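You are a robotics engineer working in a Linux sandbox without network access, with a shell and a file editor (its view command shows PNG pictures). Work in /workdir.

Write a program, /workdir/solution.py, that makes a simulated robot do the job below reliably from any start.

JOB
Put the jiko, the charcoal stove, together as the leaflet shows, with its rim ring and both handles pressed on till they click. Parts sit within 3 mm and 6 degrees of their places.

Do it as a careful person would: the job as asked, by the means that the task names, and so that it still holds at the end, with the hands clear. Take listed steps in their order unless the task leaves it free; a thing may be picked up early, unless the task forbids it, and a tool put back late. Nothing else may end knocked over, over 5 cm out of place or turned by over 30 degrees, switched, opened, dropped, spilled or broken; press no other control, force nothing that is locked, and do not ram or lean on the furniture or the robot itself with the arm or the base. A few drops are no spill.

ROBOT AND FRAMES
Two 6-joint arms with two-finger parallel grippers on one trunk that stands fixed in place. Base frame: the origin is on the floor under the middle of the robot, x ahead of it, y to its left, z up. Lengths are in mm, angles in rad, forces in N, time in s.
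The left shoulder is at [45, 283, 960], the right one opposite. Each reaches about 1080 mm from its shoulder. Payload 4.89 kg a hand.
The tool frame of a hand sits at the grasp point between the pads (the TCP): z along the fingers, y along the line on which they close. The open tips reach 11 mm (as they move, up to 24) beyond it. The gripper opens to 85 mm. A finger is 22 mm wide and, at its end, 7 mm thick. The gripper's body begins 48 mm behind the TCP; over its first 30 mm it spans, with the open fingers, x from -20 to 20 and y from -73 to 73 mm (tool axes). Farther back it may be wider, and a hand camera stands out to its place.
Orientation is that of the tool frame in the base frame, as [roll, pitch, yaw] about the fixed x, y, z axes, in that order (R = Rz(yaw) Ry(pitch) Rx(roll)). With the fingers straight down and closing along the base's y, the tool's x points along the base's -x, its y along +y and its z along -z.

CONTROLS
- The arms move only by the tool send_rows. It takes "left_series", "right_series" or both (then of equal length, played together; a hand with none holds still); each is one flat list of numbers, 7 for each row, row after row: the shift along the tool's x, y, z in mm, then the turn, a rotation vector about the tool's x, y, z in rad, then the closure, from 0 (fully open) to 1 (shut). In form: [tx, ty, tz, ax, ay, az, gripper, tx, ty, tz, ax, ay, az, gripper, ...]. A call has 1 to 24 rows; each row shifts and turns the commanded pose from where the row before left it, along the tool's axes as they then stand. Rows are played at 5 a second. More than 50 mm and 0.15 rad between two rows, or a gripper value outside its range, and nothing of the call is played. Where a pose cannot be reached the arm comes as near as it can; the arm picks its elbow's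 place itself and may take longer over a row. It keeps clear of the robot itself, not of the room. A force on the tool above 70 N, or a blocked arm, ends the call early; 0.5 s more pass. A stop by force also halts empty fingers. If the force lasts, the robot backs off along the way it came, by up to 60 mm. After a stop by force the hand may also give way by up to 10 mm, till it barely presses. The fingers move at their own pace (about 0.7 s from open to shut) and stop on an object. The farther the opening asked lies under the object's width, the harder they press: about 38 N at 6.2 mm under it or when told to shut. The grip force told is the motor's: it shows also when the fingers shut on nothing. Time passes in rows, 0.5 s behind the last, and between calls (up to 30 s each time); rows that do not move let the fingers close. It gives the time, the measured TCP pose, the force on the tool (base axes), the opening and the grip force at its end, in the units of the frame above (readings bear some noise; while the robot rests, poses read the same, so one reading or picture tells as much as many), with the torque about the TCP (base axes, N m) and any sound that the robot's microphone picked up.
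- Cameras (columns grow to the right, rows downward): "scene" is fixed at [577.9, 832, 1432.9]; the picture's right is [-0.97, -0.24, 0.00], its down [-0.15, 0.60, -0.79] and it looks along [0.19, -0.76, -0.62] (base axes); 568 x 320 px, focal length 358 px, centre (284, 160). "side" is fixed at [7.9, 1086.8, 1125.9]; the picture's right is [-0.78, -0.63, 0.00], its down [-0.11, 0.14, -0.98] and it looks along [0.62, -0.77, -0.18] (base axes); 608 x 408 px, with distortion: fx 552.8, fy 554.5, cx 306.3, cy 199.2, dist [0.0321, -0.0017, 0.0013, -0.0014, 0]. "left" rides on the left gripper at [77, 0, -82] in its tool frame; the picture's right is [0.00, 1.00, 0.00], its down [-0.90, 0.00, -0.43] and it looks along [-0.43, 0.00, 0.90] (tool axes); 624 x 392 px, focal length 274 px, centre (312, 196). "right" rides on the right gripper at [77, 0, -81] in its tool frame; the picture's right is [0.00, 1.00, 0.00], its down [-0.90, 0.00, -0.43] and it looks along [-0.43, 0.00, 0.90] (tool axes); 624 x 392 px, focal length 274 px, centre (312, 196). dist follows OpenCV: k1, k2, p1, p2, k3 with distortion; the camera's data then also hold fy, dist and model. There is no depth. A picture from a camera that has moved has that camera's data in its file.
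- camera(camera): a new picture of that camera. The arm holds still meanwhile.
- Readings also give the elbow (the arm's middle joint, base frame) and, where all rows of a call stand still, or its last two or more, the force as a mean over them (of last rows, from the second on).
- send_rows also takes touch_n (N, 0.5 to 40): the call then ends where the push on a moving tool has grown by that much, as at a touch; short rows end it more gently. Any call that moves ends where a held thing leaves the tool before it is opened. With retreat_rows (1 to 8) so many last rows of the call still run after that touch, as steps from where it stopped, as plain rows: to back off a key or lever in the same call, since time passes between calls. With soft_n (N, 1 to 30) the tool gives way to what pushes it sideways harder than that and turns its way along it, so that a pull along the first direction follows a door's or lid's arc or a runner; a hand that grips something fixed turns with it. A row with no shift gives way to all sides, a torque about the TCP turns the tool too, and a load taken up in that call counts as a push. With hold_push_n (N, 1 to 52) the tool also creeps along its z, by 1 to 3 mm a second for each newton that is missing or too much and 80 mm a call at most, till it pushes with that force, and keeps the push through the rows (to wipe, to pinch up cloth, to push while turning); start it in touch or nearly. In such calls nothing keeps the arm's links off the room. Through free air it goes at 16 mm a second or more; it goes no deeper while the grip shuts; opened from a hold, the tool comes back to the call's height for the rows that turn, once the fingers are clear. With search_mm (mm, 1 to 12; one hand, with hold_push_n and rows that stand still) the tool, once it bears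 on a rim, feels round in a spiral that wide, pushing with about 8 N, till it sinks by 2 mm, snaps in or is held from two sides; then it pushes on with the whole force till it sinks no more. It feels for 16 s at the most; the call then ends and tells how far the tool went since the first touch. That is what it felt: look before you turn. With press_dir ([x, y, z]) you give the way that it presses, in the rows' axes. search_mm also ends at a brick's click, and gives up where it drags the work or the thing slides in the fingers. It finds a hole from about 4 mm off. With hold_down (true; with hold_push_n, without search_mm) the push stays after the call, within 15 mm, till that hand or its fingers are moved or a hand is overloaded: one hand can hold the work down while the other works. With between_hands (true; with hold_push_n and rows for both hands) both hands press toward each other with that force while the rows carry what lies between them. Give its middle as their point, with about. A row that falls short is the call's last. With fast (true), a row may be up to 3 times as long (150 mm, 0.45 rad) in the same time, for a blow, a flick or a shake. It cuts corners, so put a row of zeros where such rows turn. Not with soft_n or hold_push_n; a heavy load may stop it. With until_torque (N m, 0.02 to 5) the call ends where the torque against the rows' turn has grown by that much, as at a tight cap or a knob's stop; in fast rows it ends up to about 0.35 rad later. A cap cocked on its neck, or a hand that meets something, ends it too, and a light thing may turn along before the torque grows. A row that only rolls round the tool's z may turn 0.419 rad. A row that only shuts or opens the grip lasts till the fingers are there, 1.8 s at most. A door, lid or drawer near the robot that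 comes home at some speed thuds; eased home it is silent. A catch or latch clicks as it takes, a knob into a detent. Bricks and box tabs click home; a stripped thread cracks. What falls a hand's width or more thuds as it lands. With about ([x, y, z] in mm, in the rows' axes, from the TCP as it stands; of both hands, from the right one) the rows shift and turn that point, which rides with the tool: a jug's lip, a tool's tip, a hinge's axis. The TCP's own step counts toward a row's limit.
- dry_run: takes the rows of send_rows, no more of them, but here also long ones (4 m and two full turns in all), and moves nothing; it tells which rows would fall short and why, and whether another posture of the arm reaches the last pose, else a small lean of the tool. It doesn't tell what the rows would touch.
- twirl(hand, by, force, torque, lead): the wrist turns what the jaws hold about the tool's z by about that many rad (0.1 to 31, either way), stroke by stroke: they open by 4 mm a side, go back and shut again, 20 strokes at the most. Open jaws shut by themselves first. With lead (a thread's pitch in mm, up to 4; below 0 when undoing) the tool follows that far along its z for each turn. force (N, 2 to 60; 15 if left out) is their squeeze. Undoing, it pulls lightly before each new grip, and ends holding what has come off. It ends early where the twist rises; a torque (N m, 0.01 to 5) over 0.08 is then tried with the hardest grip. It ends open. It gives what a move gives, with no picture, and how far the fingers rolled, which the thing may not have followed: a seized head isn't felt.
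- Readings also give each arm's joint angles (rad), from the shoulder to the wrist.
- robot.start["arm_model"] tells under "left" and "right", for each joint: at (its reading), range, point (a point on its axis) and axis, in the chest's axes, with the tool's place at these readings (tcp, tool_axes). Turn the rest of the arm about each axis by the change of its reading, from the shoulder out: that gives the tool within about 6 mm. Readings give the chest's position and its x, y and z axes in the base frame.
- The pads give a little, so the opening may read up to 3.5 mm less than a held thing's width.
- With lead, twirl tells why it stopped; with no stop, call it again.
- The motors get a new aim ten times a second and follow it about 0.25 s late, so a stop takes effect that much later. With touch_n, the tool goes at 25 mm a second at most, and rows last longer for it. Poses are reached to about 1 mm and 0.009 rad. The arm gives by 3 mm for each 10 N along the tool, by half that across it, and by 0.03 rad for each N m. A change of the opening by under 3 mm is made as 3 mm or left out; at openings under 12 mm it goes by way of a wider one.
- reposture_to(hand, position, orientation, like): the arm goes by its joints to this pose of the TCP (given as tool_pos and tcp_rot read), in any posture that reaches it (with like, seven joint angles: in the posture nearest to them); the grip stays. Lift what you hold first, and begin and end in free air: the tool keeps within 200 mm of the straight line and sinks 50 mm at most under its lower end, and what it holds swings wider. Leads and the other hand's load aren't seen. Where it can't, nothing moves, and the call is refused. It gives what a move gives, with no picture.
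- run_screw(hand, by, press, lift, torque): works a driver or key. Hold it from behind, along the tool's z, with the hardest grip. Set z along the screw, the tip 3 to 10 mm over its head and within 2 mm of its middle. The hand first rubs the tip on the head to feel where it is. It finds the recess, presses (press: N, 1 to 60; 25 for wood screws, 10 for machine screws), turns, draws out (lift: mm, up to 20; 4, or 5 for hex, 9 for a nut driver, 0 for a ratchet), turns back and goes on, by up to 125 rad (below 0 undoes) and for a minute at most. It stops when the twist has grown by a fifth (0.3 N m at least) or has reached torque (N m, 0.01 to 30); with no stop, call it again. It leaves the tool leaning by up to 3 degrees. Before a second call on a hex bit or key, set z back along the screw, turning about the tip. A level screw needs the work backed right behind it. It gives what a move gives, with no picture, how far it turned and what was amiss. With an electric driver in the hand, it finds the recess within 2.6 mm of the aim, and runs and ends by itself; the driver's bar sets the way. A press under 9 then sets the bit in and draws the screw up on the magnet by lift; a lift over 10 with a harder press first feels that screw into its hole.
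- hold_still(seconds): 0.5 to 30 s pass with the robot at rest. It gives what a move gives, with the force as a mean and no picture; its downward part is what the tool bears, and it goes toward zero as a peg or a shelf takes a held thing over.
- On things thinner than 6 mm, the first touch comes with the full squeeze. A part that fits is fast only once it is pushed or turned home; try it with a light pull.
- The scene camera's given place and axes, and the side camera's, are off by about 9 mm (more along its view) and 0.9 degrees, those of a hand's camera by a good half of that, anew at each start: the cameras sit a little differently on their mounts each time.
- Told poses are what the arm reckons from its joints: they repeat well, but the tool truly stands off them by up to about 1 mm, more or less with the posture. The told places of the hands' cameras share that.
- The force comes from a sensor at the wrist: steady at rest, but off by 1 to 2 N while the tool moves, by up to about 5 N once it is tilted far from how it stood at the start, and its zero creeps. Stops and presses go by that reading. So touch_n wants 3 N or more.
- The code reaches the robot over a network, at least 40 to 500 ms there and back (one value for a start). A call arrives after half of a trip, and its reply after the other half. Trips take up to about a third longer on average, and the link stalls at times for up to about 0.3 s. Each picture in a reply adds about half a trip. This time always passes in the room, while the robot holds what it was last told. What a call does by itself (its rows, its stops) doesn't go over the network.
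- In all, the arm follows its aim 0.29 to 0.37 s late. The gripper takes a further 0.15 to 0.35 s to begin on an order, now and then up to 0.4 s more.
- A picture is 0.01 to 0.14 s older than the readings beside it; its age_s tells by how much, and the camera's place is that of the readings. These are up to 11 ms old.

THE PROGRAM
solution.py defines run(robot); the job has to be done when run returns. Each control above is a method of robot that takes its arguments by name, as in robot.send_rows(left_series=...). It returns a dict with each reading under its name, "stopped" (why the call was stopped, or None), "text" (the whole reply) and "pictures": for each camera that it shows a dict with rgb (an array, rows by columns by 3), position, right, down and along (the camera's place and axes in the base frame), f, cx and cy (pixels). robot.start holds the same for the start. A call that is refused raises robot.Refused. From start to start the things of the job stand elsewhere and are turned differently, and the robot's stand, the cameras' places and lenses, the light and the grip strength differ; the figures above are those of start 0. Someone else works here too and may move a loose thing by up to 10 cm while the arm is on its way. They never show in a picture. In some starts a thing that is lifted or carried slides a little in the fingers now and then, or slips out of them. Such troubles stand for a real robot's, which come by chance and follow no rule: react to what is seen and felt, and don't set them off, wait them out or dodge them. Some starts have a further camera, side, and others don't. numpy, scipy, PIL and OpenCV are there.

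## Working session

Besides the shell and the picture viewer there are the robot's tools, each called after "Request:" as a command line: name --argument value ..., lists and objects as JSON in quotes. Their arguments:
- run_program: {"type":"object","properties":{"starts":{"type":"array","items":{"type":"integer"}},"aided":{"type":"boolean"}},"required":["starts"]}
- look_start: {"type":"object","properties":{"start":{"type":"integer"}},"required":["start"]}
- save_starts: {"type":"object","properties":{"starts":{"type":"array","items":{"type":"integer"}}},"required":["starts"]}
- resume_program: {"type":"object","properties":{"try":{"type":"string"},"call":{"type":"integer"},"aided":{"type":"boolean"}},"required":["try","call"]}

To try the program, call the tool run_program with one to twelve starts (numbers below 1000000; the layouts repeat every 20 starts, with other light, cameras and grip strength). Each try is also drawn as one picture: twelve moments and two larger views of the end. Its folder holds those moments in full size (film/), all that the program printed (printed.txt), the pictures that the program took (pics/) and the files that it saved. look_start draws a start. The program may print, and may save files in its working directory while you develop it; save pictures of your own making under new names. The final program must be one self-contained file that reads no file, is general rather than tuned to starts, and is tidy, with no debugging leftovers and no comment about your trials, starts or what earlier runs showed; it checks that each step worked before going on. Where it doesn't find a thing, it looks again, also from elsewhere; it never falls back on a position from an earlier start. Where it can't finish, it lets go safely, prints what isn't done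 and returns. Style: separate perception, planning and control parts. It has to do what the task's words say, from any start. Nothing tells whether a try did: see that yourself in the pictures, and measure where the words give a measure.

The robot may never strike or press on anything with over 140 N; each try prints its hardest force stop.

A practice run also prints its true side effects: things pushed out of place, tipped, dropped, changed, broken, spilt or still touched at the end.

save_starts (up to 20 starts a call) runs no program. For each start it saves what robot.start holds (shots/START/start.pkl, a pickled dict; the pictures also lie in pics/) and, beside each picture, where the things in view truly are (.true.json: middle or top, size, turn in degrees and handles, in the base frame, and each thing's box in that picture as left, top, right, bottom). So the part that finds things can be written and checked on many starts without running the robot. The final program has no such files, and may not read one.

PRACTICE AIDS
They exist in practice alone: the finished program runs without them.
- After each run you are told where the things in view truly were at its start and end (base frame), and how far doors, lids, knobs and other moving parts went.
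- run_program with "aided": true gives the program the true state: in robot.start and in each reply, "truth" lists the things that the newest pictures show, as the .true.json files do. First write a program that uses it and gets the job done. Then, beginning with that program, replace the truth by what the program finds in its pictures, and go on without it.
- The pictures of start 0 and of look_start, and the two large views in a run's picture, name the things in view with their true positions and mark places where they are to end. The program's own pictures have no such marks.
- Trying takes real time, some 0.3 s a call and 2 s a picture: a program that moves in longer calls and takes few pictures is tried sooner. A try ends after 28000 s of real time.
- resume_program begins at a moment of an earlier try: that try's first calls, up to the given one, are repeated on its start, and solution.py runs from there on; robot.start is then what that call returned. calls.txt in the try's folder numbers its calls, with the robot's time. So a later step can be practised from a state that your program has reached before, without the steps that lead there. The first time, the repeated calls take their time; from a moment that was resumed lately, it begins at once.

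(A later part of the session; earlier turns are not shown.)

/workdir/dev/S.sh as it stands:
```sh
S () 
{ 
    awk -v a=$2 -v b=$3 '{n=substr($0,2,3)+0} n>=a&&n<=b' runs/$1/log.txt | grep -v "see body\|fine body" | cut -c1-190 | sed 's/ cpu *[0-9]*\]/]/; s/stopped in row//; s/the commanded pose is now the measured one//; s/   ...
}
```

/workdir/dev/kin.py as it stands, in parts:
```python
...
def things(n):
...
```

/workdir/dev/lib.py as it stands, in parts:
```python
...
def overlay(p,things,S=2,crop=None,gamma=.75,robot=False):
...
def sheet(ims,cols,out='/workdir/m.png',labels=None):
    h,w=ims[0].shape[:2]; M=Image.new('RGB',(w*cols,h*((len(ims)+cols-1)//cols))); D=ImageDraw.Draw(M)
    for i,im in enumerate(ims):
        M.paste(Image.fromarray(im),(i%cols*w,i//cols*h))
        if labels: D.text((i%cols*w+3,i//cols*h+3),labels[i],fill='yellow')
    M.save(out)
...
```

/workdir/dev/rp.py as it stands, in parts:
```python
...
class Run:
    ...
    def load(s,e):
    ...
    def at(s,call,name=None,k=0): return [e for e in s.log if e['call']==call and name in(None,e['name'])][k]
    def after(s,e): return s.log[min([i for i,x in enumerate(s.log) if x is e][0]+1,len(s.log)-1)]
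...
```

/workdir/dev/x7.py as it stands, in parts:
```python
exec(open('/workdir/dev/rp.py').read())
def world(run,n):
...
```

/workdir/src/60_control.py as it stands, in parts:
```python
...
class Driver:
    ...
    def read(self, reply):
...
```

Request:
run_program --starts '[240,241,245,246,248,249,253,259,255,242,251,252]' --aided true

```text
start 240: the program ran to its end; ended at 867 s after 435 calls; force stops 0; side effects: none; picture: runs/017_start240/film.png
truly, at the start (base frame, mm): jiko body middle [911.0, 14.0, 799.0], turned -89.0 degrees; ash pan middle [718.0, -479.0, 759.0], turned -65.0 degrees; clay liner middle [880.0, -235.0, 786.0], turned -90.0 degrees; iron grate middle [690.0, -181.0, 764.0], turned -5.0 degrees; pot rest middle [709.0, 440.0, 781.0], turned -89.0 degrees; pot rest middle [711.0, 353.0, 781.0], turned -89.0 degrees; pot rest middle [712.0, 266.0, 781.0], turned -89.0 degrees; rim ring middle [872.0, 321.0, 763.0], turned 108.0 degrees; wooden handle middle [889.0, -379.0, 756.0], turned 81.0 degrees; wooden handle middle [862.0, -475.0, 747.0], turned -7.0 degrees
truly, at the end (base frame, mm): jiko body middle [853.0, 40.0, 799.0], turned -91.0 degrees; ash pan middle [794.0, 41.0, 765.0], turned -91.0 degrees; clay liner middle [848.0, 41.0, 837.0], turned -61.0 degrees; iron grate middle [846.0, 40.0, 827.0], turned -23.0 degrees; pot rest middle [803.0, -33.0, 861.0], turned -121.0 degrees; pot rest middle [804.0, 114.0, 861.0], turned 119.0 degrees; pot rest middle [931.0, 39.0, 861.0], turned -1.0 degrees; rim ring middle [846.0, 40.0, 864.0], turned 102.0 degrees; wooden handle middle [845.0, -88.0, 844.0], turned 90.0 degrees; wooden handle middle [847.0, 168.0, 844.0], turned -91.0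 degrees; rim board middle [830.0, 358.0, 756.0], turned -89.0 degrees

start 241: the program ran to its end; ended at 1103 s after 440 calls; force stops 0; side effects: none; picture: runs/017_start241/film.png
truly, at the start (base frame, mm): jiko body middle [776.0, 44.0, 799.0], turned -97.0 degrees; ash pan middle [850.0, -442.0, 766.0], turned -160.0 degrees; clay liner middle [817.0, -228.0, 786.0], turned -85.0 degrees; iron grate middle [665.0, -211.0, 764.0], turned -85.0 degrees; pot rest middle [651.0, 431.0, 781.0], turned -83.0 degrees; pot rest middle [661.0, 344.0, 781.0], turned -83.0 degrees; pot rest middle [671.0, 258.0, 781.0], turned -83.0 degrees; rim ring middle [789.0, 420.0, 763.0], turned 0.0 degrees; wooden handle middle [629.0, -308.0, 756.0], turned 110.0 degrees; wooden handle middle [719.0, -381.0, 756.0], turned -70.0 degrees; liner board middle [771.0, -278.0, 756.0], turned -85.0 degrees
truly, at the end (base frame, mm): jiko body middle [776.0, 44.0, 799.0], turned -97.0 degrees; ash pan middle [717.0, 52.0, 765.0], turned -97.0 degrees; clay liner middle [771.0, 45.0, 837.0], turned -59.0 degrees; iron grate middle [769.0, 45.0, 827.0], turned -73.0 degrees; pot rest middle [719.0, -23.0, 861.0], turned -127.0 degrees; pot rest middle [735.0, 123.0, 861.0], turned 113.0 degrees; pot rest middle [854.0, 35.0, 861.0], turned -6.0 degrees; rim ring middle [769.0, 45.0, 864.0], turned -6.0 degrees; wooden handle middle [754.0, -82.0, 845.0], turned 83.0 degrees; wooden handle middle [784.0, 172.0, 844.0], turned 83.0 degrees; rim board middle [780.0, 362.0, 756.0], turned -83.0 degrees
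154 the rim ring left the left hand

start 245: the program ran to its end; ended at 954 s after 446 calls; force stops 0; side effects: none; picture: runs/017_start245/film.png
truly, at the start (base frame, mm): jiko body middle [871.0, 36.0, 799.0], turned -3.0 degrees; ash pan middle [878.0, -380.0, 768.0], turned -90.0 degrees; clay liner middle [880.0, -235.0, 786.0], turned -90.0 degrees; iron grate middle [706.0, -190.0, 764.0], turned 176.0 degrees; pot rest middle [710.0, 419.0, 781.0], turned -92.0 degrees; pot rest middle [706.0, 332.0, 781.0], turned -92.0 degrees; pot rest middle [703.0, 245.0, 781.0], turned -92.0 degrees; rim ring middle [872.0, 284.0, 763.0], turned 173.0 degrees; wooden handle middle [792.0, -450.0, 750.0], turned -140.0 degrees; wooden handle middle [745.0, -346.0, 756.0], turned 14.0 degrees; liner board middle [830.0, -280.0, 756.0], turned -90.0 degrees; rim board middle [827.0, 330.0, 756.0], turned -92.0 degrees
truly, at the end (base frame, mm): jiko body middle [854.0, 42.0, 799.0], turned -92.0 degrees; ash pan middle [795.0, 44.0, 765.0], turned -92.0 degrees; clay liner middle [846.0, 42.0, 837.0], turned -69.0 degrees; iron grate middle [847.0, 42.0, 827.0], turned -171.0 degrees; pot rest middle [803.0, -30.0, 861.0], turned -121.0 degrees; pot rest middle [807.0, 117.0, 861.0], turned 118.0 degrees; pot rest middle [932.0, 40.0, 861.0], turned -2.0 degrees; rim ring middle [847.0, 42.0, 864.0], turned 149.0 degrees; wooden handle middle [851.0, 170.0, 844.0], turned -92.0 degrees; wooden handle middle [844.0, -86.0, 844.0], turned 89.0 degrees
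64 the ash pan has shifted

start 246: the program ran to its end; ended at 964 s after 463 calls; force stops 0; side effects: none; picture: runs/017_start246/film.png
truly, at the start (base frame, mm): jiko body middle [848.0, 36.0, 799.0], turned 8.0 degrees; ash pan middle [891.0, -375.0, 768.0], turned -89.0 degrees; clay liner middle [892.0, -230.0, 786.0], turned -89.0 degrees; iron grate middle [713.0, -183.0, 764.0], turned -69.0 degrees; pot rest middle [698.0, 432.0, 781.0], turned -92.0 degrees; pot rest middle [695.0, 345.0, 781.0], turned -92.0 degrees; pot rest middle [693.0, 258.0, 781.0], turned -92.0 degrees; rim ring middle [859.0, 319.0, 763.0], turned -53.0 degrees; wooden handle middle [714.0, -433.0, 752.0], turned -67.0 degrees; wooden handle middle [867.0, -463.0, 747.0], turned 109.0 degrees; rim board middle [815.0, 345.0, 756.0], turned -92.0 degrees; liner board middle [842.0, -275.0, 756.0], turned -89.0 degrees
truly, at the end (base frame, mm): jiko body middle [855.0, 38.0, 799.0], turned -89.0 degrees; ash pan middle [796.0, 36.0, 765.0], turned -89.0 degrees; clay liner middle [849.0, 39.0, 837.0], turned -70.0 degrees; iron grate middle [848.0, 37.0, 827.0], turned -53.0 degrees; pot rest middle [807.0, -36.0, 861.0], turned -120.0 degrees; pot rest middle [805.0, 111.0, 861.0], turned 121.0 degrees; pot rest middle [934.0, 40.0, 861.0], turned 0.0 degrees; rim ring middle [849.0, 38.0, 864.0], turned -85.0 degrees; wooden handle middle [850.0, -90.0, 844.0], turned -90.0 degrees; wooden handle middle [847.0, 166.0, 844.0], turned -89.0 degrees; rim board middle [815.0, 345.0, 756.0], turned -92.0 degrees
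165 the rim ring has been moved
177 the rim ring left the left hand

start 248: the program ran to its end; ended at 988 s after 451 calls; force stops 0; side effects: none; picture: runs/017_start248/film.png
truly, at the start (base frame, mm): jiko body middle [877.0, -9.0, 799.0], turned 2.0 degrees; ash pan middle [867.0, -442.0, 768.0], turned -97.0 degrees; clay liner middle [886.0, -298.0, 786.0], turned -97.0 degrees; iron grate middle [741.0, -251.0, 764.0], turned -97.0 degrees; pot rest middle [697.0, 370.0, 781.0], turned -83.0 degrees; pot rest middle [708.0, 284.0, 781.0], turned -83.0 degrees; pot rest middle [719.0, 198.0, 781.0], turned -83.0 degrees; rim ring middle [868.0, 386.0, 763.0], turned 62.0 degrees; wooden handle middle [724.0, -354.0, 782.0], turned -97.0 degrees; wooden handle middle [728.0, -468.0, 753.0], turned 90.0 degrees; rim board middle [827.0, 303.0, 756.0], turned -83.0 degrees; liner board middle [831.0, -337.0, 756.0], turned -97.0 degrees
truly, at the end (base frame, mm): jiko body middle [853.0, -3.0, 799.0], turned -89.0 degrees; ash pan middle [794.0, -5.0, 765.0], turned -89.0 degrees; clay liner middle [846.0, -3.0, 837.0], turned -69.0 degrees; iron grate middle [846.0, -4.0, 827.0], turned -80.0 degrees; pot rest middle [805.0, -77.0, 861.0], turned -118.0 degrees; pot rest middle [803.0, 69.0, 861.0], turned 121.0 degrees; pot rest middle [932.0, -1.0, 861.0], turned 1.0 degrees; rim ring middle [847.0, -3.0, 864.0], turned 34.0 degrees; wooden handle middle [850.0, -131.0, 844.0], turned -90.0 degrees; wooden handle middle [844.0, 125.0, 844.0], turned 92.0 degrees

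start 249: the program ran to its end; ended at 1111 s after 459 calls; force stops 0; side effects: none; picture: runs/017_start249/film.png
truly, at the start (base frame, mm): jiko body middle [820.0, 124.0, 799.0], turned -2.0 degrees; ash pan middle [828.0, -330.0, 768.0], turned -90.0 degrees; clay liner middle [830.0, -185.0, 786.0], turned -90.0 degrees; iron grate middle [642.0, -76.0, 762.0], turned -1.0 degrees; pot rest middle [658.0, 485.0, 781.0], turned -92.0 degrees; pot rest middle [655.0, 398.0, 781.0], turned -92.0 degrees; pot rest middle [651.0, 311.0, 781.0], turned -92.0 degrees; rim ring middle [840.0, 402.0, 763.0], turned 12.0 degrees; wooden handle middle [702.0, -430.0, 747.0], turned 163.0 degrees; wooden handle middle [647.0, -349.0, 756.0], turned -174.0 degrees; liner board middle [780.0, -230.0, 756.0], turned -90.0 degrees
truly, at the end (base frame, mm): jiko body middle [805.0, 100.0, 799.0], turned -89.0 degrees; ash pan middle [746.0, 99.0, 765.0], turned -90.0 degrees; clay liner middle [797.0, 101.0, 837.0], turned -62.0 degrees; iron grate middle [798.0, 100.0, 827.0], turned 7.0 degrees; pot rest middle [757.0, 27.0, 861.0], turned -119.0 degrees; pot rest middle [756.0, 173.0, 861.0], turned 121.0 degrees; pot rest middle [884.0, 101.0, 861.0], turned 1.0 degrees; rim ring middle [799.0, 100.0, 864.0], turned -13.0 degrees; wooden handle middle [798.0, 228.0, 844.0], turned -90.0 degrees; wooden handle middle [800.0, -28.0, 844.0], turned 90.0 degrees; rim board middle [775.0, 397.0, 756.0], turned -92.0 degrees

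start 253: the program ran to its end; ended at 1021 s after 434 calls; force stops 0; side effects: none; picture: runs/017_start253/film.png
truly, at the start (base frame, mm): jiko body middle [863.0, -25.0, 799.0], turned -99.0 degrees; ash pan middle [719.0, -530.0, 759.0], turned 93.0 degrees; clay liner middle [830.0, -285.0, 786.0], turned -90.0 degrees; iron grate middle [638.0, -144.0, 760.0], turned -125.0 degrees; pot rest middle [658.0, 378.0, 781.0], turned -90.0 degrees; pot rest middle [658.0, 291.0, 781.0], turned -90.0 degrees; pot rest middle [659.0, 204.0, 781.0], turned -90.0 degrees; rim ring middle [829.0, 375.0, 763.0], turned -59.0 degrees; wooden handle middle [675.0, -360.0, 782.0], turned -90.0 degrees; wooden handle middle [728.0, -425.0, 774.0], turned 84.0 degrees; rim board middle [778.0, 295.0, 756.0], turned -90.0 degrees; liner board middle [780.0, -330.0, 756.0], turned -90.0 degrees
truly, at the end (base frame, mm): jiko body middle [804.0, 0.0, 799.0], turned -91.0 degrees; ash pan middle [745.0, 0.0, 765.0], turned -91.0 degrees; clay liner middle [799.0, 1.0, 837.0], turned -58.0 degrees; iron grate middle [798.0, 0.0, 827.0], turned -109.0 degrees; pot rest middle [754.0, -73.0, 861.0], turned -120.0 degrees; pot rest middle [756.0, 75.0, 861.0], turned 119.0 degrees; pot rest middle [883.0, -1.0, 861.0], turned 0.0 degrees; rim ring middle [798.0, 0.0, 864.0], turned -73.0 degrees; wooden handle middle [796.0, -128.0, 844.0], turned -91.0 degrees; wooden handle middle [799.0, 128.0, 844.0], turned 89.0 degrees; liner board middle [780.0, -330.0, 756.0], turned -90.0 degrees; rim board middle [778.0, 295.0, 756.0], turned -90.0 degrees

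start 259: the program ran to its end; ended at 958 s after 439 calls; force stops 0; side effects: none; picture: runs/017_start259/film.png
truly, at the start (base frame, mm): jiko body middle [942.0, -77.0, 799.0], turned -88.0 degrees; ash pan middle [877.0, -478.0, 768.0], turned -91.0 degrees; clay liner middle [880.0, -335.0, 786.0], turned -90.0 degrees; iron grate middle [683.0, -210.0, 761.0], turned -133.0 degrees; pot rest middle [705.0, 326.0, 781.0], turned -84.0 degrees; pot rest middle [714.0, 239.0, 781.0], turned -84.0 degrees; pot rest middle [723.0, 153.0, 781.0], turned -84.0 degrees; rim ring middle [862.0, 282.0, 763.0], turned -163.0 degrees; wooden handle middle [712.0, -574.0, 747.0], turned -141.0 degrees; wooden handle middle [825.0, -530.0, 768.0], turned -88.0 degrees; liner board middle [830.0, -380.0, 756.0], turned -90.0 degrees; rim board middle [833.0, 255.0, 756.0], turned -84.0 degrees
truly, at the end (base frame, mm): jiko body middle [855.0, -39.0, 799.0], turned -90.0 degrees; ash pan middle [795.0, -40.0, 765.0], turned -90.0 degrees; clay liner middle [848.0, -40.0, 837.0], turned -53.0 degrees; iron grate middle [849.0, -39.0, 827.0], turned -131.0 degrees; pot rest middle [805.0, -113.0, 861.0], turned -120.0 degrees; pot rest middle [806.0, 35.0, 861.0], turned 119.0 degrees; pot rest middle [933.0, -40.0, 861.0], turned 0.0 degrees; rim ring middle [848.0, -39.0, 864.0], turned 160.0 degrees; wooden handle middle [848.0, 89.0, 844.0], turned 90.0 degrees; wooden handle middle [847.0, -167.0, 844.0], turned -90.0 degrees; liner board middle [830.0, -380.0, 756.0], turned -90.0 degrees

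start 255: the program ran to its end; ended at 1073 s after 480 calls; force stops 0; side effects: none; picture: runs/017_start255/film.png
truly, at the start (base frame, mm): jiko body middle [800.0, -14.0, 799.0], turned -18.0 degrees; ash pan middle [712.0, -508.0, 765.0], turned -170.0 degrees; clay liner middle [858.0, -285.0, 786.0], turned 170.0 degrees; iron grate middle [638.0, -254.0, 764.0], turned -139.0 degrees; pot rest middle [673.0, 386.0, 781.0], turned -94.0 degrees; pot rest middle [668.0, 299.0, 781.0], turned -94.0 degrees; pot rest middle [662.0, 213.0, 781.0], turned -94.0 degrees; rim ring middle [834.0, 360.0, 763.0], turned 161.0 degrees; wooden handle middle [675.0, -360.0, 782.0], turned -90.0 degrees; wooden handle middle [794.0, -519.0, 747.0], turned -20.0 degrees; liner board middle [780.0, -330.0, 756.0], turned -90.0 degrees; rim board middle [788.0, 295.0, 756.0], turned -94.0 degrees
truly, at the end (base frame, mm): jiko body middle [805.0, 0.0, 799.0], turned -89.0 degrees; ash pan middle [746.0, -1.0, 765.0], turned -89.0 degrees; clay liner middle [799.0, 0.0, 837.0], turned -157.0 degrees; iron grate middle [799.0, 0.0, 827.0], turned -127.0 degrees; pot rest middle [758.0, -74.0, 861.0], turned -119.0 degrees; pot rest middle [755.0, 73.0, 861.0], turned 121.0 degrees; pot rest middle [883.0, 2.0, 861.0], turned 1.0 degrees; rim ring middle [798.0, 0.0, 864.0], turned 161.0 degrees; wooden handle middle [801.0, -128.0, 844.0], turned -89.0 degrees; wooden handle middle [796.0, 128.0, 844.0], turned -89.0 degrees; liner board middle [780.0, -330.0, 756.0], turned -90.0 degrees
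409 the handle left the right hand

start 242: the program ran to its end; ended at 1002 s after 459 calls; force stops 0; side effects: none; picture: runs/017_start242/film.png
truly, at the start (base frame, mm): jiko body middle [910.0, -50.0, 799.0], turned -87.0 degrees; ash pan middle [878.0, -478.0, 768.0], turned -91.0 degrees; clay liner middle [880.0, -335.0, 786.0], turned -90.0 degrees; iron grate middle [686.0, -274.0, 764.0], turned 169.0 degrees; pot rest middle [719.0, 344.0, 781.0], turned -93.0 degrees; pot rest middle [714.0, 257.0, 781.0], turned -93.0 degrees; pot rest middle [709.0, 171.0, 781.0], turned -93.0 degrees; rim ring middle [875.0, 325.0, 763.0], turned 24.0 degrees; wooden handle middle [744.0, -529.0, 754.0], turned 131.0 degrees; wooden handle middle [826.0, -542.0, 752.0], turned 92.0 degrees; rim board middle [834.0, 253.0, 756.0], turned -93.0 degrees; liner board middle [830.0, -380.0, 756.0], turned -90.0 degrees
truly, at the end (base frame, mm): jiko body middle [860.0, -46.0, 799.0], turned -93.0 degrees; ash pan middle [801.0, -43.0, 765.0], turned -93.0 degrees; clay liner middle [854.0, -46.0, 837.0], turned -65.0 degrees; iron grate middle [853.0, -46.0, 827.0], turned -151.0 degrees; pot rest middle [808.0, -117.0, 861.0], turned -123.0 degrees; pot rest middle [815.0, 30.0, 861.0], turned 117.0 degrees; pot rest middle [938.0, -50.0, 861.0], turned -3.0 degrees; rim ring middle [854.0, -46.0, 864.0], turned -10.0 degrees; wooden handle middle [848.0, -174.0, 844.0], turned -94.0 degrees; wooden handle middle [860.0, 82.0, 844.0], turned 87.0 degrees; liner board middle [830.0, -380.0, 756.0], turned -90.0 degrees

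start 251: the program ran to its end; ended at 1081 s after 519 calls; force stops 0; side effects: none; picture: runs/017_start251/film.png
truly, at the start (base frame, mm): jiko body middle [825.0, 10.0, 799.0], turned -2.0 degrees; ash pan middle [828.0, -430.0, 768.0], turned -90.0 degrees; clay liner middle [830.0, -285.0, 786.0], turned -90.0 degrees; iron grate middle [680.0, -255.0, 764.0], turned -90.0 degrees; pot rest middle [676.0, 384.0, 781.0], turned -89.0 degrees; pot rest middle [677.0, 297.0, 781.0], turned -89.0 degrees; pot rest middle [678.0, 210.0, 781.0], turned -89.0 degrees; rim ring middle [845.0, 324.0, 763.0], turned -171.0 degrees; wooden handle middle [649.0, -377.0, 756.0], turned 137.0 degrees; wooden handle middle [703.0, -473.0, 754.0], turned -155.0 degrees; rim board middle [797.0, 302.0, 756.0], turned -89.0 degrees; liner board middle [780.0, -330.0, 756.0], turned -90.0 degrees
truly, at the end (base frame, mm): jiko body middle [797.0, -2.0, 799.0], turned -89.0 degrees; ash pan middle [738.0, -3.0, 765.0], turned -89.0 degrees; clay liner middle [791.0, -2.0, 837.0], turned -66.0 degrees; iron grate middle [791.0, -1.0, 827.0], turned -74.0 degrees; pot rest middle [748.0, -76.0, 861.0], turned -119.0 degrees; pot rest middle [747.0, 71.0, 861.0], turned 121.0 degrees; pot rest middle [875.0, -2.0, 861.0], turned 0.0 degrees; rim ring middle [790.0, -2.0, 864.0], turned 150.0 degrees; wooden handle middle [792.0, -130.0, 845.0], turned 92.0 degrees; wooden handle middle [789.0, 126.0, 844.0], turned 90.0 degrees; liner board middle [780.0, -330.0, 756.0], turned -90.0 degrees
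315 the pot rest left the left hand
334 the pot rest was not where it was last seen
403 the handle left the right hand

start 252: the program ran to its end; ended at 1094 s after 520 calls; force stops 0; side effects: none; picture: runs/017_start252/film.png
truly, at the start (base frame, mm): jiko body middle [866.0, -88.0, 799.0], turned -91.0 degrees; ash pan middle [814.0, -578.0, 764.0], turned -31.0 degrees; clay liner middle [818.0, -345.0, 786.0], turned -92.0 degrees; iron grate middle [632.0, -298.0, 764.0], turned 79.0 degrees; pot rest middle [678.0, 298.0, 781.0], turned -91.0 degrees; pot rest middle [676.0, 211.0, 781.0], turned -91.0 degrees; pot rest middle [674.0, 124.0, 781.0], turned -91.0 degrees; rim ring middle [806.0, 173.0, 763.0], turned 175.0 degrees; wooden handle middle [657.0, -519.0, 754.0], turned 88.0 degrees; wooden handle middle [726.0, -480.0, 756.0], turned 74.0 degrees; liner board middle [766.0, -388.0, 756.0], turned -92.0 degrees; rim board middle [796.0, 212.0, 756.0], turned -91.0 degrees
truly, at the end (base frame, mm): jiko body middle [802.0, -63.0, 799.0], turned -90.0 degrees; ash pan middle [743.0, -63.0, 765.0], turned -90.0 degrees; clay liner middle [797.0, -63.0, 837.0], turned -53.0 degrees; iron grate middle [795.0, -63.0, 827.0], turned 103.0 degrees; pot rest middle [754.0, -137.0, 861.0], turned -120.0 degrees; pot rest middle [753.0, 11.0, 861.0], turned 120.0 degrees; pot rest middle [881.0, -63.0, 861.0], turned 1.0 degrees; rim ring middle [796.0, -63.0, 864.0], turned -105.0 degrees; wooden handle middle [795.0, 65.0, 844.0], turned -90.0 degrees; wooden handle middle [796.0, -191.0, 844.0], turned 90.0 degrees; liner board middle [766.0, -388.0, 756.0], turned -92.0 degrees
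42 the body was not gripped as meant
46 the body has been moved
404 the handle has shifted
450 the handle left the right hand
```

```bash
cd /workdir; python dev/fin.py 017; . dev/S.sh; S 017_start252 26 66; echo; S 017_start252 385 470; echo; S 017_start251 305 350;  S 017_start251 395 420
```

```text
017_start240   pan(-0.0,1.4,0|0) line(-1.0,1.9,0|0) grat(0.1,-0.0,0|0) ring(0.1,-0.0,0|0) rest(0.2,0.7,0|0) rest(0.4,-0.8,0|0) rest(-0.4,-0.0,0|0) hand(-0.1,1.2,0|0) hand(0.3,-1.3,0|0)
017_start241   pan(-0.7,0.9,0|0) line(-0.3,1.9,0|0) grat(-0.1,-0.1,0|0) ring(-0.1,-0.1,0|0) rest(-0.1,1.1,0|0) rest(0.3,-0.8,0|0) rest(-0.5,0.5,0|0) hand(-0.4,0.5,1|0) hand(0.2,-0.7,0|0)
017_start242   pan(-0.1,0.9,0|0) line(0.2,0.5,0|0) grat(0.2,-0.5,0|0) ring(0.2,0.5,0|0) rest(-0.1,0.7,0|0) rest(-0.1,0.0,0|0) rest(-0.2,-0.5,0|0) hand(0.1,1.2,0|0) hand(0.2,-0.3,0|0)
017_start245   pan(-0.1,1.4,0|0) line(0.2,-1.0,0|0) grat(0.1,-0.0,0|0) ring(0.1,-0.0,0|0) rest(0.0,1.0,0|0) rest(0.2,-0.1,0|0) rest(-0.8,-0.0,0|0) hand(0.3,-0.5,0|0) hand(-0.1,1.4,0|0)
017_start246   pan(1.0,0.9,0|0) line(-1.1,0.5,0|0) grat(0.9,-0.6,0|0) ring(-0.1,0.5,0|0) rest(-0.4,-0.3,0|0) rest(-0.2,0.2,0|0) rest(-0.6,0.5,0|2) hand(-0.3,-0.8,0|0) hand(0.1,0.7,0|0)
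017_start248   pan(1.0,0.9,0|0) line(-0.1,-0.5,0|0) grat(0.9,-0.6,0|0) ring(-0.1,0.5,0|0) rest(-0.4,-0.3,0|0) rest(0.8,0.2,0|0) rest(-0.6,0.5,0|0) hand(-0.2,1.2,0|0) hand(0.1,-0.3,0|0)
017_start249   pan(0.0,0.9,0|0) line(-1.1,-1.5,0|0) grat(-0.1,-0.5,0|0) ring(-0.1,0.5,0|0) rest(-1.4,-0.3,0|0) rest(-0.2,1.2,0|0) rest(0.4,0.5,0|0) hand(0.1,1.7,0|0) hand(-0.3,-0.8,0|0)
017_start251   pan(0.0,1.4,0|0) line(-0.0,1.0,0|0) grat(-1.0,1.0,0|0) ring(-0.1,-0.0,0|0) rest(-0.4,-0.8,0|0) rest(-0.2,0.7,0|0) rest(1.4,-0.1,0|0) hand(-0.2,-0.3,1|0) hand(0.1,1.2,0|0)
017_start252   pan(-0.0,1.0,0|0) line(0.0,1.5,0|0) grat(-0.0,-0.5,0|0) ring(0.0,0.5,0|0) rest(0.4,1.0,0|0) rest(-0.4,-0.0,0|0) rest(0.0,0.5,0|0) hand(0.2,-0.5,0|0) hand(-0.2,0.5,0|0)
017_start253   pan(1.0,1.0,0|0) line(-1.0,1.4,0|0) grat(0.1,0.5,0|0) ring(0.1,0.5,0|0) rest(0.2,0.2,0|0) rest(-0.6,-0.4,0|0) rest(-0.4,0.5,0|0) hand(-0.1,0.7,0|0) hand(0.3,-0.8,0|0)
017_start255   pan(0.0,1.4,0|0) line(-0.0,1.0,0|0) grat(-0.0,1.0,0|0) ring(-0.1,-0.0,0|0) rest(-0.4,1.2,0|0) rest(-0.2,0.7,0|0) rest(-0.6,-0.0,0|0) hand(-0.2,0.7,0|0) hand(0.1,0.2,0|0)
017_start259   pan(1.0,0.5,0|0) line(1.0,-0.0,0|0) grat(0.0,1.0,0|0) ring(-0.0,-0.0,0|0) rest(0.4,-0.5,0|0) rest(-0.4,0.5,0|0) rest(1.0,-0.0,0|0) hand(0.2,-0.0,0|0) hand(-0.2,-1.0,0|0)
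[ 26 41s] found body 1765/0.87 err [-2.2 2.3 -0.8] yaw 0 tilt 0/0
[ 26 41s] found clay liner 883/0.88 err [-1. 0.4 2.1] yaw 0 tilt 0/0
[ 26 41s] found grate 272/0.95 err [-1.4 0.6 -0.8] yaw 0 tilt 0/0
[ 26 41s] found rim ring 724/0.89 err [-0.8 0.2 1.9] yaw 0 tilt 0/0
[ 26 41s] found liner board 511/0.85 err [-0.8 -0.3 1.7] yaw 0 tilt 0/0
[ 26 41s] found rim board 819/0.91 err [-1. -0.8 1.5] yaw -0 tilt 0/0
[ 26 41s] found ash pan 426/0.94 err [-0.9 -0.5 0.8] yaw 0 tilt 6/5
[ 26 41s] found pot rest 101/0.86 err [-1. -0.3 -0.5] yaw -0 tilt 1/1
[ 26 41s] found pot rest 92/0.92 err [-1.2 -1. -0.6] yaw -0 tilt 2/1
[ 26 41s] found pot rest 81/0.87 err [-0.9 -0. 0. ] yaw -0 tilt 1/1
[ 26 41s] found handle 124/0.91 err [-0.1 0.7 1.2] yaw -0 tilt 104/102
[ 26 41s] found handle 114/0.89 err [-0.2 0.5 -0.2] yaw 178 tilt 80/81
[ 26 41s] stand_body ========
[ 26 41s] close_in body w3 pt[-86.2 -15.2 107.8] l [844.7 3.5 860.6] lean 21 slack 0.59 | w3 pt[ 86.2 15.2 107.8] r [ 873.6 -179. 860.6] lean 21 slack 0.56
[ 39 94s] let_go l [844.1 2.9 860.8] F[-0.8 -0.2 -0.4] w0.0 r [ 872.9 -179. 860.9] F[ 0.4 0.6 -0.7] w0.0
[ 42 101s] SETBACK the body was not gripped as meant
[ 42 101s] recover 
[ 42 101s] stand_body ========
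[ 42 101s] close_in body w3 pt[-86.2 -15.2 107.8] l [844.1 2.8 860.6] lean 21 slack 0.60 | w3 pt[ 86.2 15.2 107.8] r [ 873.1 -179.6 860.6] lean 21 slack 0.56
[ 46 103s] SETBACK the body has been moved
[ 46 103s] recover 
[ 46 103s] find_body 
[ 56 127s] stand_body ========
[ 56 127s] close_in body w3 pt[-86.2 -15.2 107.8] l [754.3 -7.4 860.6] lean 21 slack 0.82 | w3 pt[ 86.2 15.2 107.8] r [ 786.1 -189.4 860.6] lean 21 slack 0.78

[385 808s] see handle 59/0.88 moved 1.5mm 0.9d err [-0.1 1. -0.4] yaw 178 tilt 81/81
[385 808s] hand_over 
[387 816s] close_in handle w20 pt[0. 0. 0.] l [ 679.8 -331.1 889.9] lean 58 slack 0.35
[391 822s] see handle 90/0.85 moved 0.9mm 0.3d err [-0.3 -0.1 0.1] yaw -179 tilt 59/59
[391 822s] fine handle moved 1.2mm 0.0d err [-1.1 -0.9 0.4] yaw -179 tilt 59/59 
[396 832s] widths [20.0] [array([ 0.2, -0.4, 0. ])]
[396 832s] let_go r [ 691.9 -369.1 886.7] F[-0.2 0.6 -1.3] w26.0
[399 839s] insert l [ 785.6 -190. 879.7] lean 30 slack 0.44
[399 839s] aim 
[404 852s] see handle 51/0.77 moved 3.0mm 7.9d err [-0.4 -0. 0.6] yaw -180 tilt 8/8
[404 852s] fine handle moved 0.6mm 1.2d err [-0.3 -0.1 0. ] yaw -180 tilt 9/8 
[404 852s] SETBACK the handle has shifted
[404 852s] recover 
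[404 852s] fill ======== handle 7
[404 852s] insert l [ 784.8 -192.9 879.7] lean 31 slack 0.26
[404 852s] aim 
[410 868s] see handle 69/0.80 moved 0.8mm 0.5d err [-0.1 -0.1 -0.7] yaw -180 tilt 1/1
[410 868s] fine handle moved 1.0mm 0.3d err [-0.5 -0.8 -1. ] yaw -180 tilt 0/1 
[419 883s] see handle 87/0.85 moved 1.0mm 0.3d err [0.5 0.7 0.1] yaw 180 tilt 0/1
[419 883s] fine handle moved 1.0mm 0.7d err [-0. -0.1 0.2] yaw 180 tilt 1/1 
[420 886s] aimed [ 784.7 -193.4 905.4] remaining 25.8
[421 888s] 8 (left hand): TOUCH | heard None l [ 784.8 -193.3 893.3] F[-0.8 0.4 -1.5] w19.6
[421 888s] push 8.0 remaining 13.7
[422 906s] pushed: remaining -2.0 [ 790.3 -193.5 877.6] [-15.3 4.9 6.2]
[425 909s] press 
[427 912s] None | heard snap l [ 788.9 -193.1 876.5] F[-7.5 3.7 12.7] w19.6
[428 913s] clicked True
[430 915s] let_go l [ 789. -193.1 876.6] F[-1.8 1.4 4.5] w19.6 remaining -2.9
[433 923s] check 
[437 929s] see handle 152/0.95 moved 1.0mm 0.7d err [-0.1 0.9 -0.6] yaw -179 tilt 1/0
[437 929s] fine handle moved 1.5mm 1.0d err [ 0.1 -0.6 -0.3] yaw -180 tilt 1/0 SEAT 1.0mm 1.0d [ 0.2 0.8 -0.4]
[437 929s] fill ======== handle 8
[441 937s] see handle 110/0.89 moved 3.3mm 1.2d err [ 0.1 2.4 -1.5] yaw -2 tilt 102/102
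[441 937s] close_in handle w26 pt[ 0. 0. -24.] r [ 657.1 -512.7 773.7] lean 3 slack 0.64
[443 942s] see handle 73/0.93 moved 1.6mm 1.0d err [ 0.1 1. -0.7] yaw 2 tilt 102/102
[443 942s] fine handle moved 1.9mm 0.8d err [ 0.1 0.8 -0.5] yaw 1 tilt 102/102 
[449 952s] widths [26.0] [array([0.2, 0.3, 0.1])]
[450 954s] 9 (right hand): the held thing left the tool; | heard None r [ 657.4 -513.9 818.9] F[ 0.8 0.1 -1.2] w0
[450 954s] SETBACK the handle left the right hand
[450 954s] recover 
[452 961s] fill ======== handle 8
[456 966s] see handle 26/0.61 92/0.92 moved 63.1mm 177.5d err [-0.3 0.3 0.4] yaw 170 tilt 83/81
[460 972s] see handle 136/0.92 moved 0.9mm 2.7d err [-0.4 0.6 -0.4] yaw 175 tilt 81/81
[460 972s] close_in handle w79 pt[0. 0. 0.] r [ 655.2 -558.7 760.4] lean 6 slack 0.65
[463 976s] see handle 68/0.91 moved 0.4mm 1.2d err [-0. 0.5 -0.6] yaw -178 tilt 80/81
[463 976s] fine handle moved 0.5mm 0.7d err [-0. 0.4 -0.6] yaw 179 tilt 81/81 
[468 986s] widths [80.0] [array([ 0.4, 0.7, -0.3])]
[470 988s] see handle 75/0.95 moved 1.8mm 2.0d err [ 0.1 -0.6 -1.2] yaw 178 tilt 82/82
[470 988s] hand_over 

[305 647s] see pot rest 119/0.92 moved 1.2mm 1.6d err [ 1. 0.1 -0.5] yaw -0 tilt 3/3
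[305 647s] close_in pot rest w8 pt[ 1.5 0. 56. ] l [676.9 358.3 819.9] lean 3 slack 0.71
[307 651s] see pot rest 40/0.84 moved 1.0mm 0.9d err [ 0.1 0.1 -0.1] yaw -0 tilt 3/3
[307 651s] fine pot rest moved 1.0mm 0.3d err [ 0.1 0.5 -0.5] yaw -0 tilt 3/3 
[312 660s] widths [8.0] [array([ 0.4, 0.5, -0.1])]
[314 663s] see pot rest 20/0.77 moved 2.0mm 0.6d err [-0.2 1.9 -1.1] yaw -0 tilt 3/3
[314 663s] insert l [ 735. -101.8 900.1] lean 1 slack 0.41
[314 663s] aim 
[315 667s] 16 (left hand): the held thing left the tool; | heard thud l [709.5 96.2 981.2] F[-0.5 -0.5 0. ] w0.0
[315 667s] SETBACK the pot rest left the left hand
[315 667s] recover 
[316 670s] fill ======== pot rest 6
[320 682s] see pot rest -86/0.02 32/0.67 moved 129.1mm 86.9d err [-99.5 84. 12.9] yaw 101 tilt 84/0
[324 691s] see pot rest -45/0.30 23/0.88 moved 205.2mm 167.5d err [-24.5 -36.4 4.2] yaw -33 tilt 32/90
[328 699s] see pot rest -54/0.18 113/0.87 moved 43.4mm 128.0d err [-0.1 -0.7 -0.7] yaw -57 tilt 90/90
[334 711s] found pot rest 85/0.87 err [-0.1 -0.7 -0.3] yaw -36 tilt 90/90
[334 711s] SETBACK the pot rest was not where it was last seen
[334 711s] recover 
[334 711s] fill ======== pot rest 6
[338 720s] see pot rest 119/0.84 moved 0.4mm 0.4d err [-0.2 -1. -0.5] yaw -90 tilt 90/90
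[338 720s] close_in pot rest w8 pt[-42. 0. 58.] l [751.3 327.8 813. ] lean 0 slack 0.97
[341 726s] see pot rest 37/0.88 moved 1.4mm 0.4d err [ 0.1 -0. -1.4] yaw -16 tilt 90/90
[341 726s] fine pot rest moved 0.7mm 0.2d err [-0.1 -0.3 -0.6] yaw -76 tilt 90/90 
[346 735s] widths [8.0] [array([ 0. , -0.2, -0.2])]
[348 738s] see pot rest 12/0.80 moved 0.6mm 0.2d err [-0. -0.2 -0.6] yaw -24 tilt 90/90
[348 738s] hand_over 
[396 839s] see handle 29/0.82 moved 0.3mm 1.4d err [-0.8 0.3 -0.9] yaw 1 tilt 81/81
[396 839s] fine handle moved 0.3mm 1.0d err [-0.8 0.3 -0.9] yaw 3 tilt 81/81 
[402 849s] widths [80.0] [array([-0. , 0.8, -0.2])]
[403 852s] 7 (right hand): the held thing left the tool; | heard None r [ 630.9 -359. 803.8] F[-1.3 -1.3 -0.8] w6
[403 852s] SETBACK the handle left the right hand
[403 852s] recover 
[405 859s] fill ======== handle 7
[409 864s] see handle 81/0.85 moved 2.5mm 1.0d err [-0.4 1.3 -1.7] yaw 4 tilt 80/81
[409 864s] close_in handle w79 pt[0. 0. 0.] r [ 630.3 -356.7 767.7] lean 20 slack 0.41
[412 872s] see handle 33/0.85 moved 1.1mm 0.6d err [-0.7 0.7 -0.9] yaw 1 tilt 80/81
[412 872s] fine handle moved 1.1mm 0.4d err [-0.5 0.4 -1.1] yaw 2 tilt 80/81 
[418 882s] widths [80.0] [array([-0.2, 1.1, -0.4])]
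[420 884s] see handle 38/0.86 moved 1.7mm 0.7d err [ 0.3 -1. -1. ] yaw -2 tilt 81/81
[420 884s] insert r [ 792. -140.7 871.3] lean 61 slack 0.10
[420 884s] aim 
```

```bash
cd /workdir; . dev/S.sh; grep -c "heard snap" runs/017*/log.txt runs/016*/log.txt; grep -h "heard" runs/01[67]*/log.txt | grep -v "heard None\|heard snap" | cut -c1-200; S 017_start241 330 440 | grep -v "see\|fine"; grep -h "TOUCH" runs/01[67]*/log.txt | sed 's/.*F\[/F[/' | awk '{gsub(/[F\[\]]/," "); m=sqrt($1^2+$2^2+$3^2); if(m>9) print m}' | sort -n | tail
```

```text
runs/017_start240/log.txt:3
runs/017_start241/log.txt:3
runs/017_start242/log.txt:3
runs/017_start245/log.txt:3
runs/017_start246/log.txt:3
runs/017_start248/log.txt:3
runs/017_start249/log.txt:3
runs/017_start251/log.txt:3
runs/017_start252/log.txt:3
runs/017_start253/log.txt:3
runs/017_start255/log.txt:3
runs/017_start259/log.txt:3
runs/016_start222/log.txt:3
runs/016_start223/log.txt:3
runs/016_start224/log.txt:3
runs/016_start227/log.txt:3
runs/016_start230/log.txt:3
runs/016_start231/log.txt:3
runs/016_start232/log.txt:3
runs/016_start234/log.txt:3
runs/016_start235/log.txt:2
runs/016_start236/log.txt:3
runs/016_start237/log.txt:3
runs/016_start238/log.txt:3
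[369   917s cpu  88]        None | heard pop r [752.7 -92.2 872.1] F[-0.9 -0.4  0.1] w84.0
[315   667s cpu  81]        stopped in row 16 (left hand): the held thing left the tool; the commanded pose is now the measured one | heard thud l [709.5  96.2 981.2] F[-0.5 -0.5  0. ] w0.0
[439   920s cpu 103]        None | heard pop r [ 791.5 -140.1  873.1] F[-3.9 -1.3  1.2] w80.0
[332 831s] fill ======== handle 7
[336 840s] close_in handle w79 pt[0. 0. 0.] r [ 618.9 -285.6 768.4] lean 21 slack 0.53
[344 861s] widths [80.2] [array([ 0.3, -0.4, -0.4])]
[346 864s] insert r [753.2 -90.4 873.1] lean 61 slack 0.09
[346 864s] aim 
[362 902s] aimed [752.5 -92.7 896.1] remaining 25.9
[363 907s] 13 (right hand): TOUCH | heard None r [752.6 -92.4 870.3] F[-0.7 -0.1 1.1] w80.2
[363 907s] press 
[367 913s] None | heard snap r [752.7 -92.8 869.1] F[-3.9 0.1 20.3] w80.2
[368 915s] clicked True
[368 915s] let_go r [752.9 -92.4 869.2] F[-0.5 -1.4 -9.9] w80.2 remaining -1.0
[369 917s] None | heard pop r [752.7 -92.2 872.1] F[-0.9 -0.4 0.1] w84.0
[371 922s] check 
[375 929s] fill ======== handle 8
[379 938s] close_in handle w79 pt[0. 0. 0.] r [ 726. -402.3 769.3] lean 6 slack 0.81
[385 958s] widths [80.2] [array([-0.2, -0.4, 0.3])]
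[387 961s] hand_over 
[389 971s] close_in handle w20 pt[0. 0. 0.] l [ 674.7 -154.1 892.6] lean 73 slack 0.40
[400 994s] widths [19.8] [array([-0.1, -0.1, 0.2])]
[400 994s] let_go r [ 685.1 -172.4 895.6] F[-0.3 -1. -0.2] w80.2 remaining 34.2
[403 1002s] insert l [785.1 180.6 881.2] lean 30 slack 0.63
[403 1002s] aim 
[416 1032s] aimed [784.1 181.3 904.9] remaining 25.7
[417 1036s] 13 (left hand): TOUCH | heard None l [785.1 181.2 880.2] F[ 0. -0.9 0.2] w19.8
[417 1036s] press 
[421 1042s] None | heard snap l [785.4 181.3 878.7] F[-3.3 -1.3 17.6] w19.8
[422 1043s] clicked True
[422 1043s] let_go l [785.4 181.1 878.8] F[ 0.6 0.3 -6.2] w19.8 remaining -0.4
[425 1053s] check 
[429 1060s] review 
[440 1103s] END rss 289
```

```bash
cd /workdir; cat > /tmp/a.py <<'EOF'
exec(open('/workdir/dev/rp.py').read())
ims=[]
r=Run('017_start251')
for call in (320,324,328):
    e=r.at(call,'locate',-1); w,a,ps=r.load(e); w2=r.load(r.after(e))[0]; t=w2.things[w.things.index(a[0])]
    ims+=[overlay(p,[t],1,None,.7).copy() for p in ps]
sheet(ims,2)
EOF
python /tmp/a.py; grep -h -A1 "aimed" runs/01[67]*/log.txt | grep -v "^--" | paste - - | sed 's/  */ /g' | awk '{print}' | cut -c1-200 | head -5; grep -h -B1 "push 8" runs/01[67]*/log.txt | cut -c1-50,150-260; grep -h -A1 "push 8" runs/01[67]*/log.txt
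```

```text
[ 75 173s cpu 51] aimed [577.8 -34.3 783. ] remaining 141.5	[ 76 175s cpu 51] stopped in row 5 (right hand): TOUCH | heard None r [584.8 -34.4 782.7] F[-0.4 -0.6 -1.4] w14.0
[112 259s cpu 59] aimed [778.9 -82.1 913.2] remaining 44.2	[113 263s cpu 59] stopped in row 15 (right hand): TOUCH | heard None r [778.9 -82.9 884.8] F[ 0.4 0.5 -4.2] w15.7
[148 334s cpu 65] aimed [850.3 -40.8 856.2] remaining 9.8	[149 336s cpu 65] stopped in row 6 (right hand): TOUCH | heard None r [850.6 -40.9 847.4] F[ 0. 0.5 -2.7] w15.7
[203 449s cpu 77] aimed [820.8 40.8 904.9] remaining 11.3	[204 452s cpu 78] stopped in row 7 (left hand): TOUCH | heard None l [820.9 40.9 894.7] F[ 0.2 0.2 -0.9] w23.4
[280 608s cpu 88] aimed [952.2 -41.3 917.6] remaining 23.6	[281 610s cpu 88] stopped in row 12 (left hand): TOUCH | heard None l [951.9 -41.2 895.1] F[0.1 1.4 1.8] w8.0
[ 76   175s cpu  51]        stopped in row 5 (righ
[ 76   175s cpu  51]   push 8.0 remaining 134.5
--
[ 76   172s cpu  46]        stopped in row 6 (righ
[ 76   172s cpu  46]   push 8.0 remaining 133.6
--
[ 75   166s cpu  39]        stopped in row 5 (righ
[ 75   166s cpu  39]   push 8.0 remaining 134.1
--
[460   955s cpu  99]        stopped in row 5 (left
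[460   955s cpu  99]   push 8.0 remaining 18.8
--
[ 77   180s cpu  40]        stopped in row 6 (righ
[ 77   180s cpu  40]   push 8.0 remaining 132.5
--
[449   957s cpu 104]        stopped in row 5 (left
[449   957s cpu 104]   push 8.0 remaining 20.2
--
[ 93   235s cpu  42]        stopped in row 6 (righ
[ 93   235s cpu  42]   push 8.0 remaining 132.2
--
[275   578s cpu  66]        stopped in row 5 (left
[275   578s cpu  66]   push 8.0 remaining 17.1
--
[ 73   165s cpu  42]        stopped in row 6 (righ
[ 73   165s cpu  42]   push 8.0 remaining 130.3
--
[ 74   162s cpu  38]        stopped in row 6 (righ
[ 74   162s cpu  38]   push 8.0 remaining 133.0
--
[ 78   171s cpu  40]        stopped in row 6 (righ
[ 78   171s cpu  40]   push 8.0 remaining 132.1
--
[ 73   162s cpu  40]        stopped in row 6 (righ
[ 73   162s cpu  40]   push 8.0 remaining 132.1
--
[ 57   162s cpu  38]        stopped in row 6 (righ
[ 57   162s cpu  38]   push 8.0 remaining 132.7
--
[ 81   183s cpu  37]        stopped in row 6 (righ
[ 81   183s cpu  37]   push 8.0 remaining 132.3
--
[ 75   165s cpu  35]        stopped in row 6 (righ
[ 75   165s cpu  35]   push 8.0 remaining 132.4
--
[269   562s cpu  73]        stopped in row 5 (left
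[269   562s cpu  73]   push 8.0 remaining 16.9
--
[ 77   176s cpu  34]        stopped in row 5 (righ
[ 77   176s cpu  34]   push 8.0 remaining 134.2
--
[367   786s cpu  80]        stopped in row 5 (righ
[367   786s cpu  80]   push 8.0 remaining 20.3
--
[427   931s cpu  86]        stopped in row 7 (left
[427   931s cpu  86]   push 8.0 remaining 13.9
--
[ 79   198s cpu  35]        stopped in row 6 (righ
[ 79   198s cpu  35]   push 8.0 remaining 132.2
--
[376   889s cpu  77]        stopped in row 7 (righ
[376   889s cpu  77]   push 8.0 remaining 15.1
--
[432  1029s cpu  82]        stopped in row 6 (left
[432  1029s cpu  82]   push 8.0 remaining 19.2
--
[ 79   178s cpu  44]        stopped in row 6 (righ
[ 79   178s cpu  44]   push 8.0 remaining 133.2
--
[433   908s cpu 103]        stopped in row 6 (righ
[433   908s cpu 103]   push 8.0 remaining 18.4
--
[105   224s cpu  44]        stopped in row 7 (righ
[105   224s cpu  44]   push 8.0 remaining 130.7
--
[421   888s cpu  96]        stopped in row 8 (left
[421   888s cpu  96]   push 8.0 remaining 13.7
--
[362   839s cpu  88]        stopped in row 7 (righ
[362   839s cpu  88]   push 8.0 remaining 14.1
--
[ 77   182s cpu  43]        stopped in row 5 (righ
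[ 77   182s cpu  43]   push 8.0 remaining 132.9
[ 76   175s cpu  51]   push 8.0 remaining 134.5
[ 77   188s cpu  51]     pushed: remaining 54.9 [664.4 -35.1 783.1] [-0.4 -0.9 -1.2]
--
[ 76   172s cpu  46]   push 8.0 remaining 133.6
[ 77   185s cpu  46]     pushed: remaining 53.1 [618.4   1.6 796.1] [-0.5  0.2 -0.2]
--
[ 75   166s cpu  39]   push 8.0 remaining 134.1
[ 76   178s cpu  39]     pushed: remaining 54.1 [663.4 -96.2 783.4] [-1.9 -0.1  0.6]
--
[460   955s cpu  99]   push 8.0 remaining 18.8
[461   963s cpu  99]        stopped in row 2 (left hand): it sank and bears again, or is held from two sides; the commanded pose is now the measured one | heard None l [792.9 171.8 881.4] F[0.6 0.5 1.9] w19.6
--
[ 77   180s cpu  40]   push 8.0 remaining 132.5
[ 78   192s cpu  40]     pushed: remaining 52.6 [614.1  -5.6 783.4] [ 0.2  0.2 -1.2]
--
[449   957s cpu 104]   push 8.0 remaining 20.2
[450   964s cpu 104]        stopped in row 2 (left hand): it sank and bears again, or is held from two sides; the commanded pose is now the measured one | heard None l [797.7  74.8 880.3] F[ 1.5 -0.2  0.2] w19.6
--
[ 93   235s cpu  42]   push 8.0 remaining 132.2
[ 94   248s cpu  42]     pushed: remaining 52.6 [667.   42.  780.8] [0.3 0.3 0. ]
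--
[275   578s cpu  66]   push 8.0 remaining 17.1
[276   596s cpu  66]     pushed: remaining -1.1 [905.7   3.1 898.1] [-16.7  -7.7   6.8]
--
[ 73   165s cpu  42]   push 8.0 remaining 130.3
[ 74   178s cpu  42]     pushed: remaining 50.4 [666.   61.  784.6] [ 0.   0.  -1.1]
--
[ 74   162s cpu  38]   push 8.0 remaining 133.0
[ 75   175s cpu  38]     pushed: remaining 52.6 [616.1 -96.8 782.1] [-0.9  1.4 -0.6]
--
[ 78   171s cpu  40]   push 8.0 remaining 132.1
[ 79   184s cpu  40]     pushed: remaining 51.8 [617.7  -5.9 783.7] [-0.4  0.2 -1.2]
--
[ 73   162s cpu  40]   push 8.0 remaining 132.1
[ 74   175s cpu  40]     pushed: remaining 51.9 [669.5  42.3 781.9] [-0.6  0.3 -1.2]
--
[ 57   162s cpu  38]   push 8.0 remaining 132.7
[ 58   175s cpu  38]     pushed: remaining 52.7 [592.3  67.  785.9] [-0.4  0.1 -1.2]
--
[ 81   183s cpu  37]   push 8.0 remaining 132.3
[ 82   196s cpu  37]     pushed: remaining 52.9 [666.8  48.2 798.5] [-0.1  0.6 -1.2]
--
[ 75   165s cpu  35]   push 8.0 remaining 132.4
[ 76   177s cpu  35]     pushed: remaining 52.2 [667.3  35.1 782.9] [-1.5  4.  -1.7]
--
[269   562s cpu  73]   push 8.0 remaining 16.9
[270   571s cpu  73]        stopped in row 2 (left hand): it sank and bears again, or is held from two sides; the commanded pose is now the measured one | heard None l [955.3  40.7 896.6] F[-0.9 -0.2  1.3] w8.0
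--
[ 77   176s cpu  34]   push 8.0 remaining 134.2
[ 78   189s cpu  34]     pushed: remaining 54.2 [662.9  -6.6 781.1] [-0.1  0.3 -1.1]
--
[367   786s cpu  80]   push 8.0 remaining 20.3
[368   806s cpu  80]     pushed: remaining -0.2 [ 850.3 -129.4  879.8] [ 2.4 -0.9  5.7]
--
[427   931s cpu  86]   push 8.0 remaining 13.9
[428   939s cpu  86]        stopped in row 2 (left hand): it sank and bears again, or is held from two sides; the commanded pose is now the measured one | heard None l [844.1 132.1 880.3] F[-0.2 -0.8  0.5] w19.6
--
[ 79   198s cpu  35]   push 8.0 remaining 132.2
[ 80   211s cpu  35]     pushed: remaining 52.9 [622.6  98.3 782.9] [ 0.1  0.  -1.6]
--
[376   889s cpu  77]   push 8.0 remaining 15.1
[377   908s cpu  77]     pushed: remaining 0.7 [801.1 -36.1 871.4] [-3.1 -7.2  2.2]
--
[432  1029s cpu  82]   push 8.0 remaining 19.2
[433  1048s cpu  83]     pushed: remaining 0.4 [799.8 235.8 879.9] [-9.4  6.6  8.2]
--
[ 79   178s cpu  44]   push 8.0 remaining 133.2
[ 80   190s cpu  44]     pushed: remaining 53.5 [612.3  -5.1 782.1] [-0.3  0.   0.3]
--
[433   908s cpu 103]   push 8.0 remaining 18.4
[434   915s cpu 103]        stopped in row 2 (right hand): it sank and bears again, or is held from two sides; the commanded pose is now the measured one | heard None r [ 790.8 -140.1  870.3] F[2.9 1.1 3.3] w80.0
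--
[105   224s cpu  44]   push 8.0 remaining 130.7
[106   236s cpu  44]     pushed: remaining 51.3 [614.2 -59.7 780.7] [-0.9  0.4 -0.9]
--
[421   888s cpu  96]   push 8.0 remaining 13.7
[422   906s cpu  96]     pushed: remaining -2.0 [ 790.3 -193.5  877.6] [-15.3   4.9   6.2]
--
[362   839s cpu  88]   push 8.0 remaining 14.1
[363   858s cpu  88]     pushed: remaining -0.6 [ 798.5 -127.5  879.4] [-9.9  0.2  9.7]
--
[ 77   182s cpu  43]   push 8.0 remaining 132.9
[ 78   195s cpu  43]     pushed: remaining 53.4 [665.1 -39.8 781.1] [-0.3  0.4 -1.2]
```

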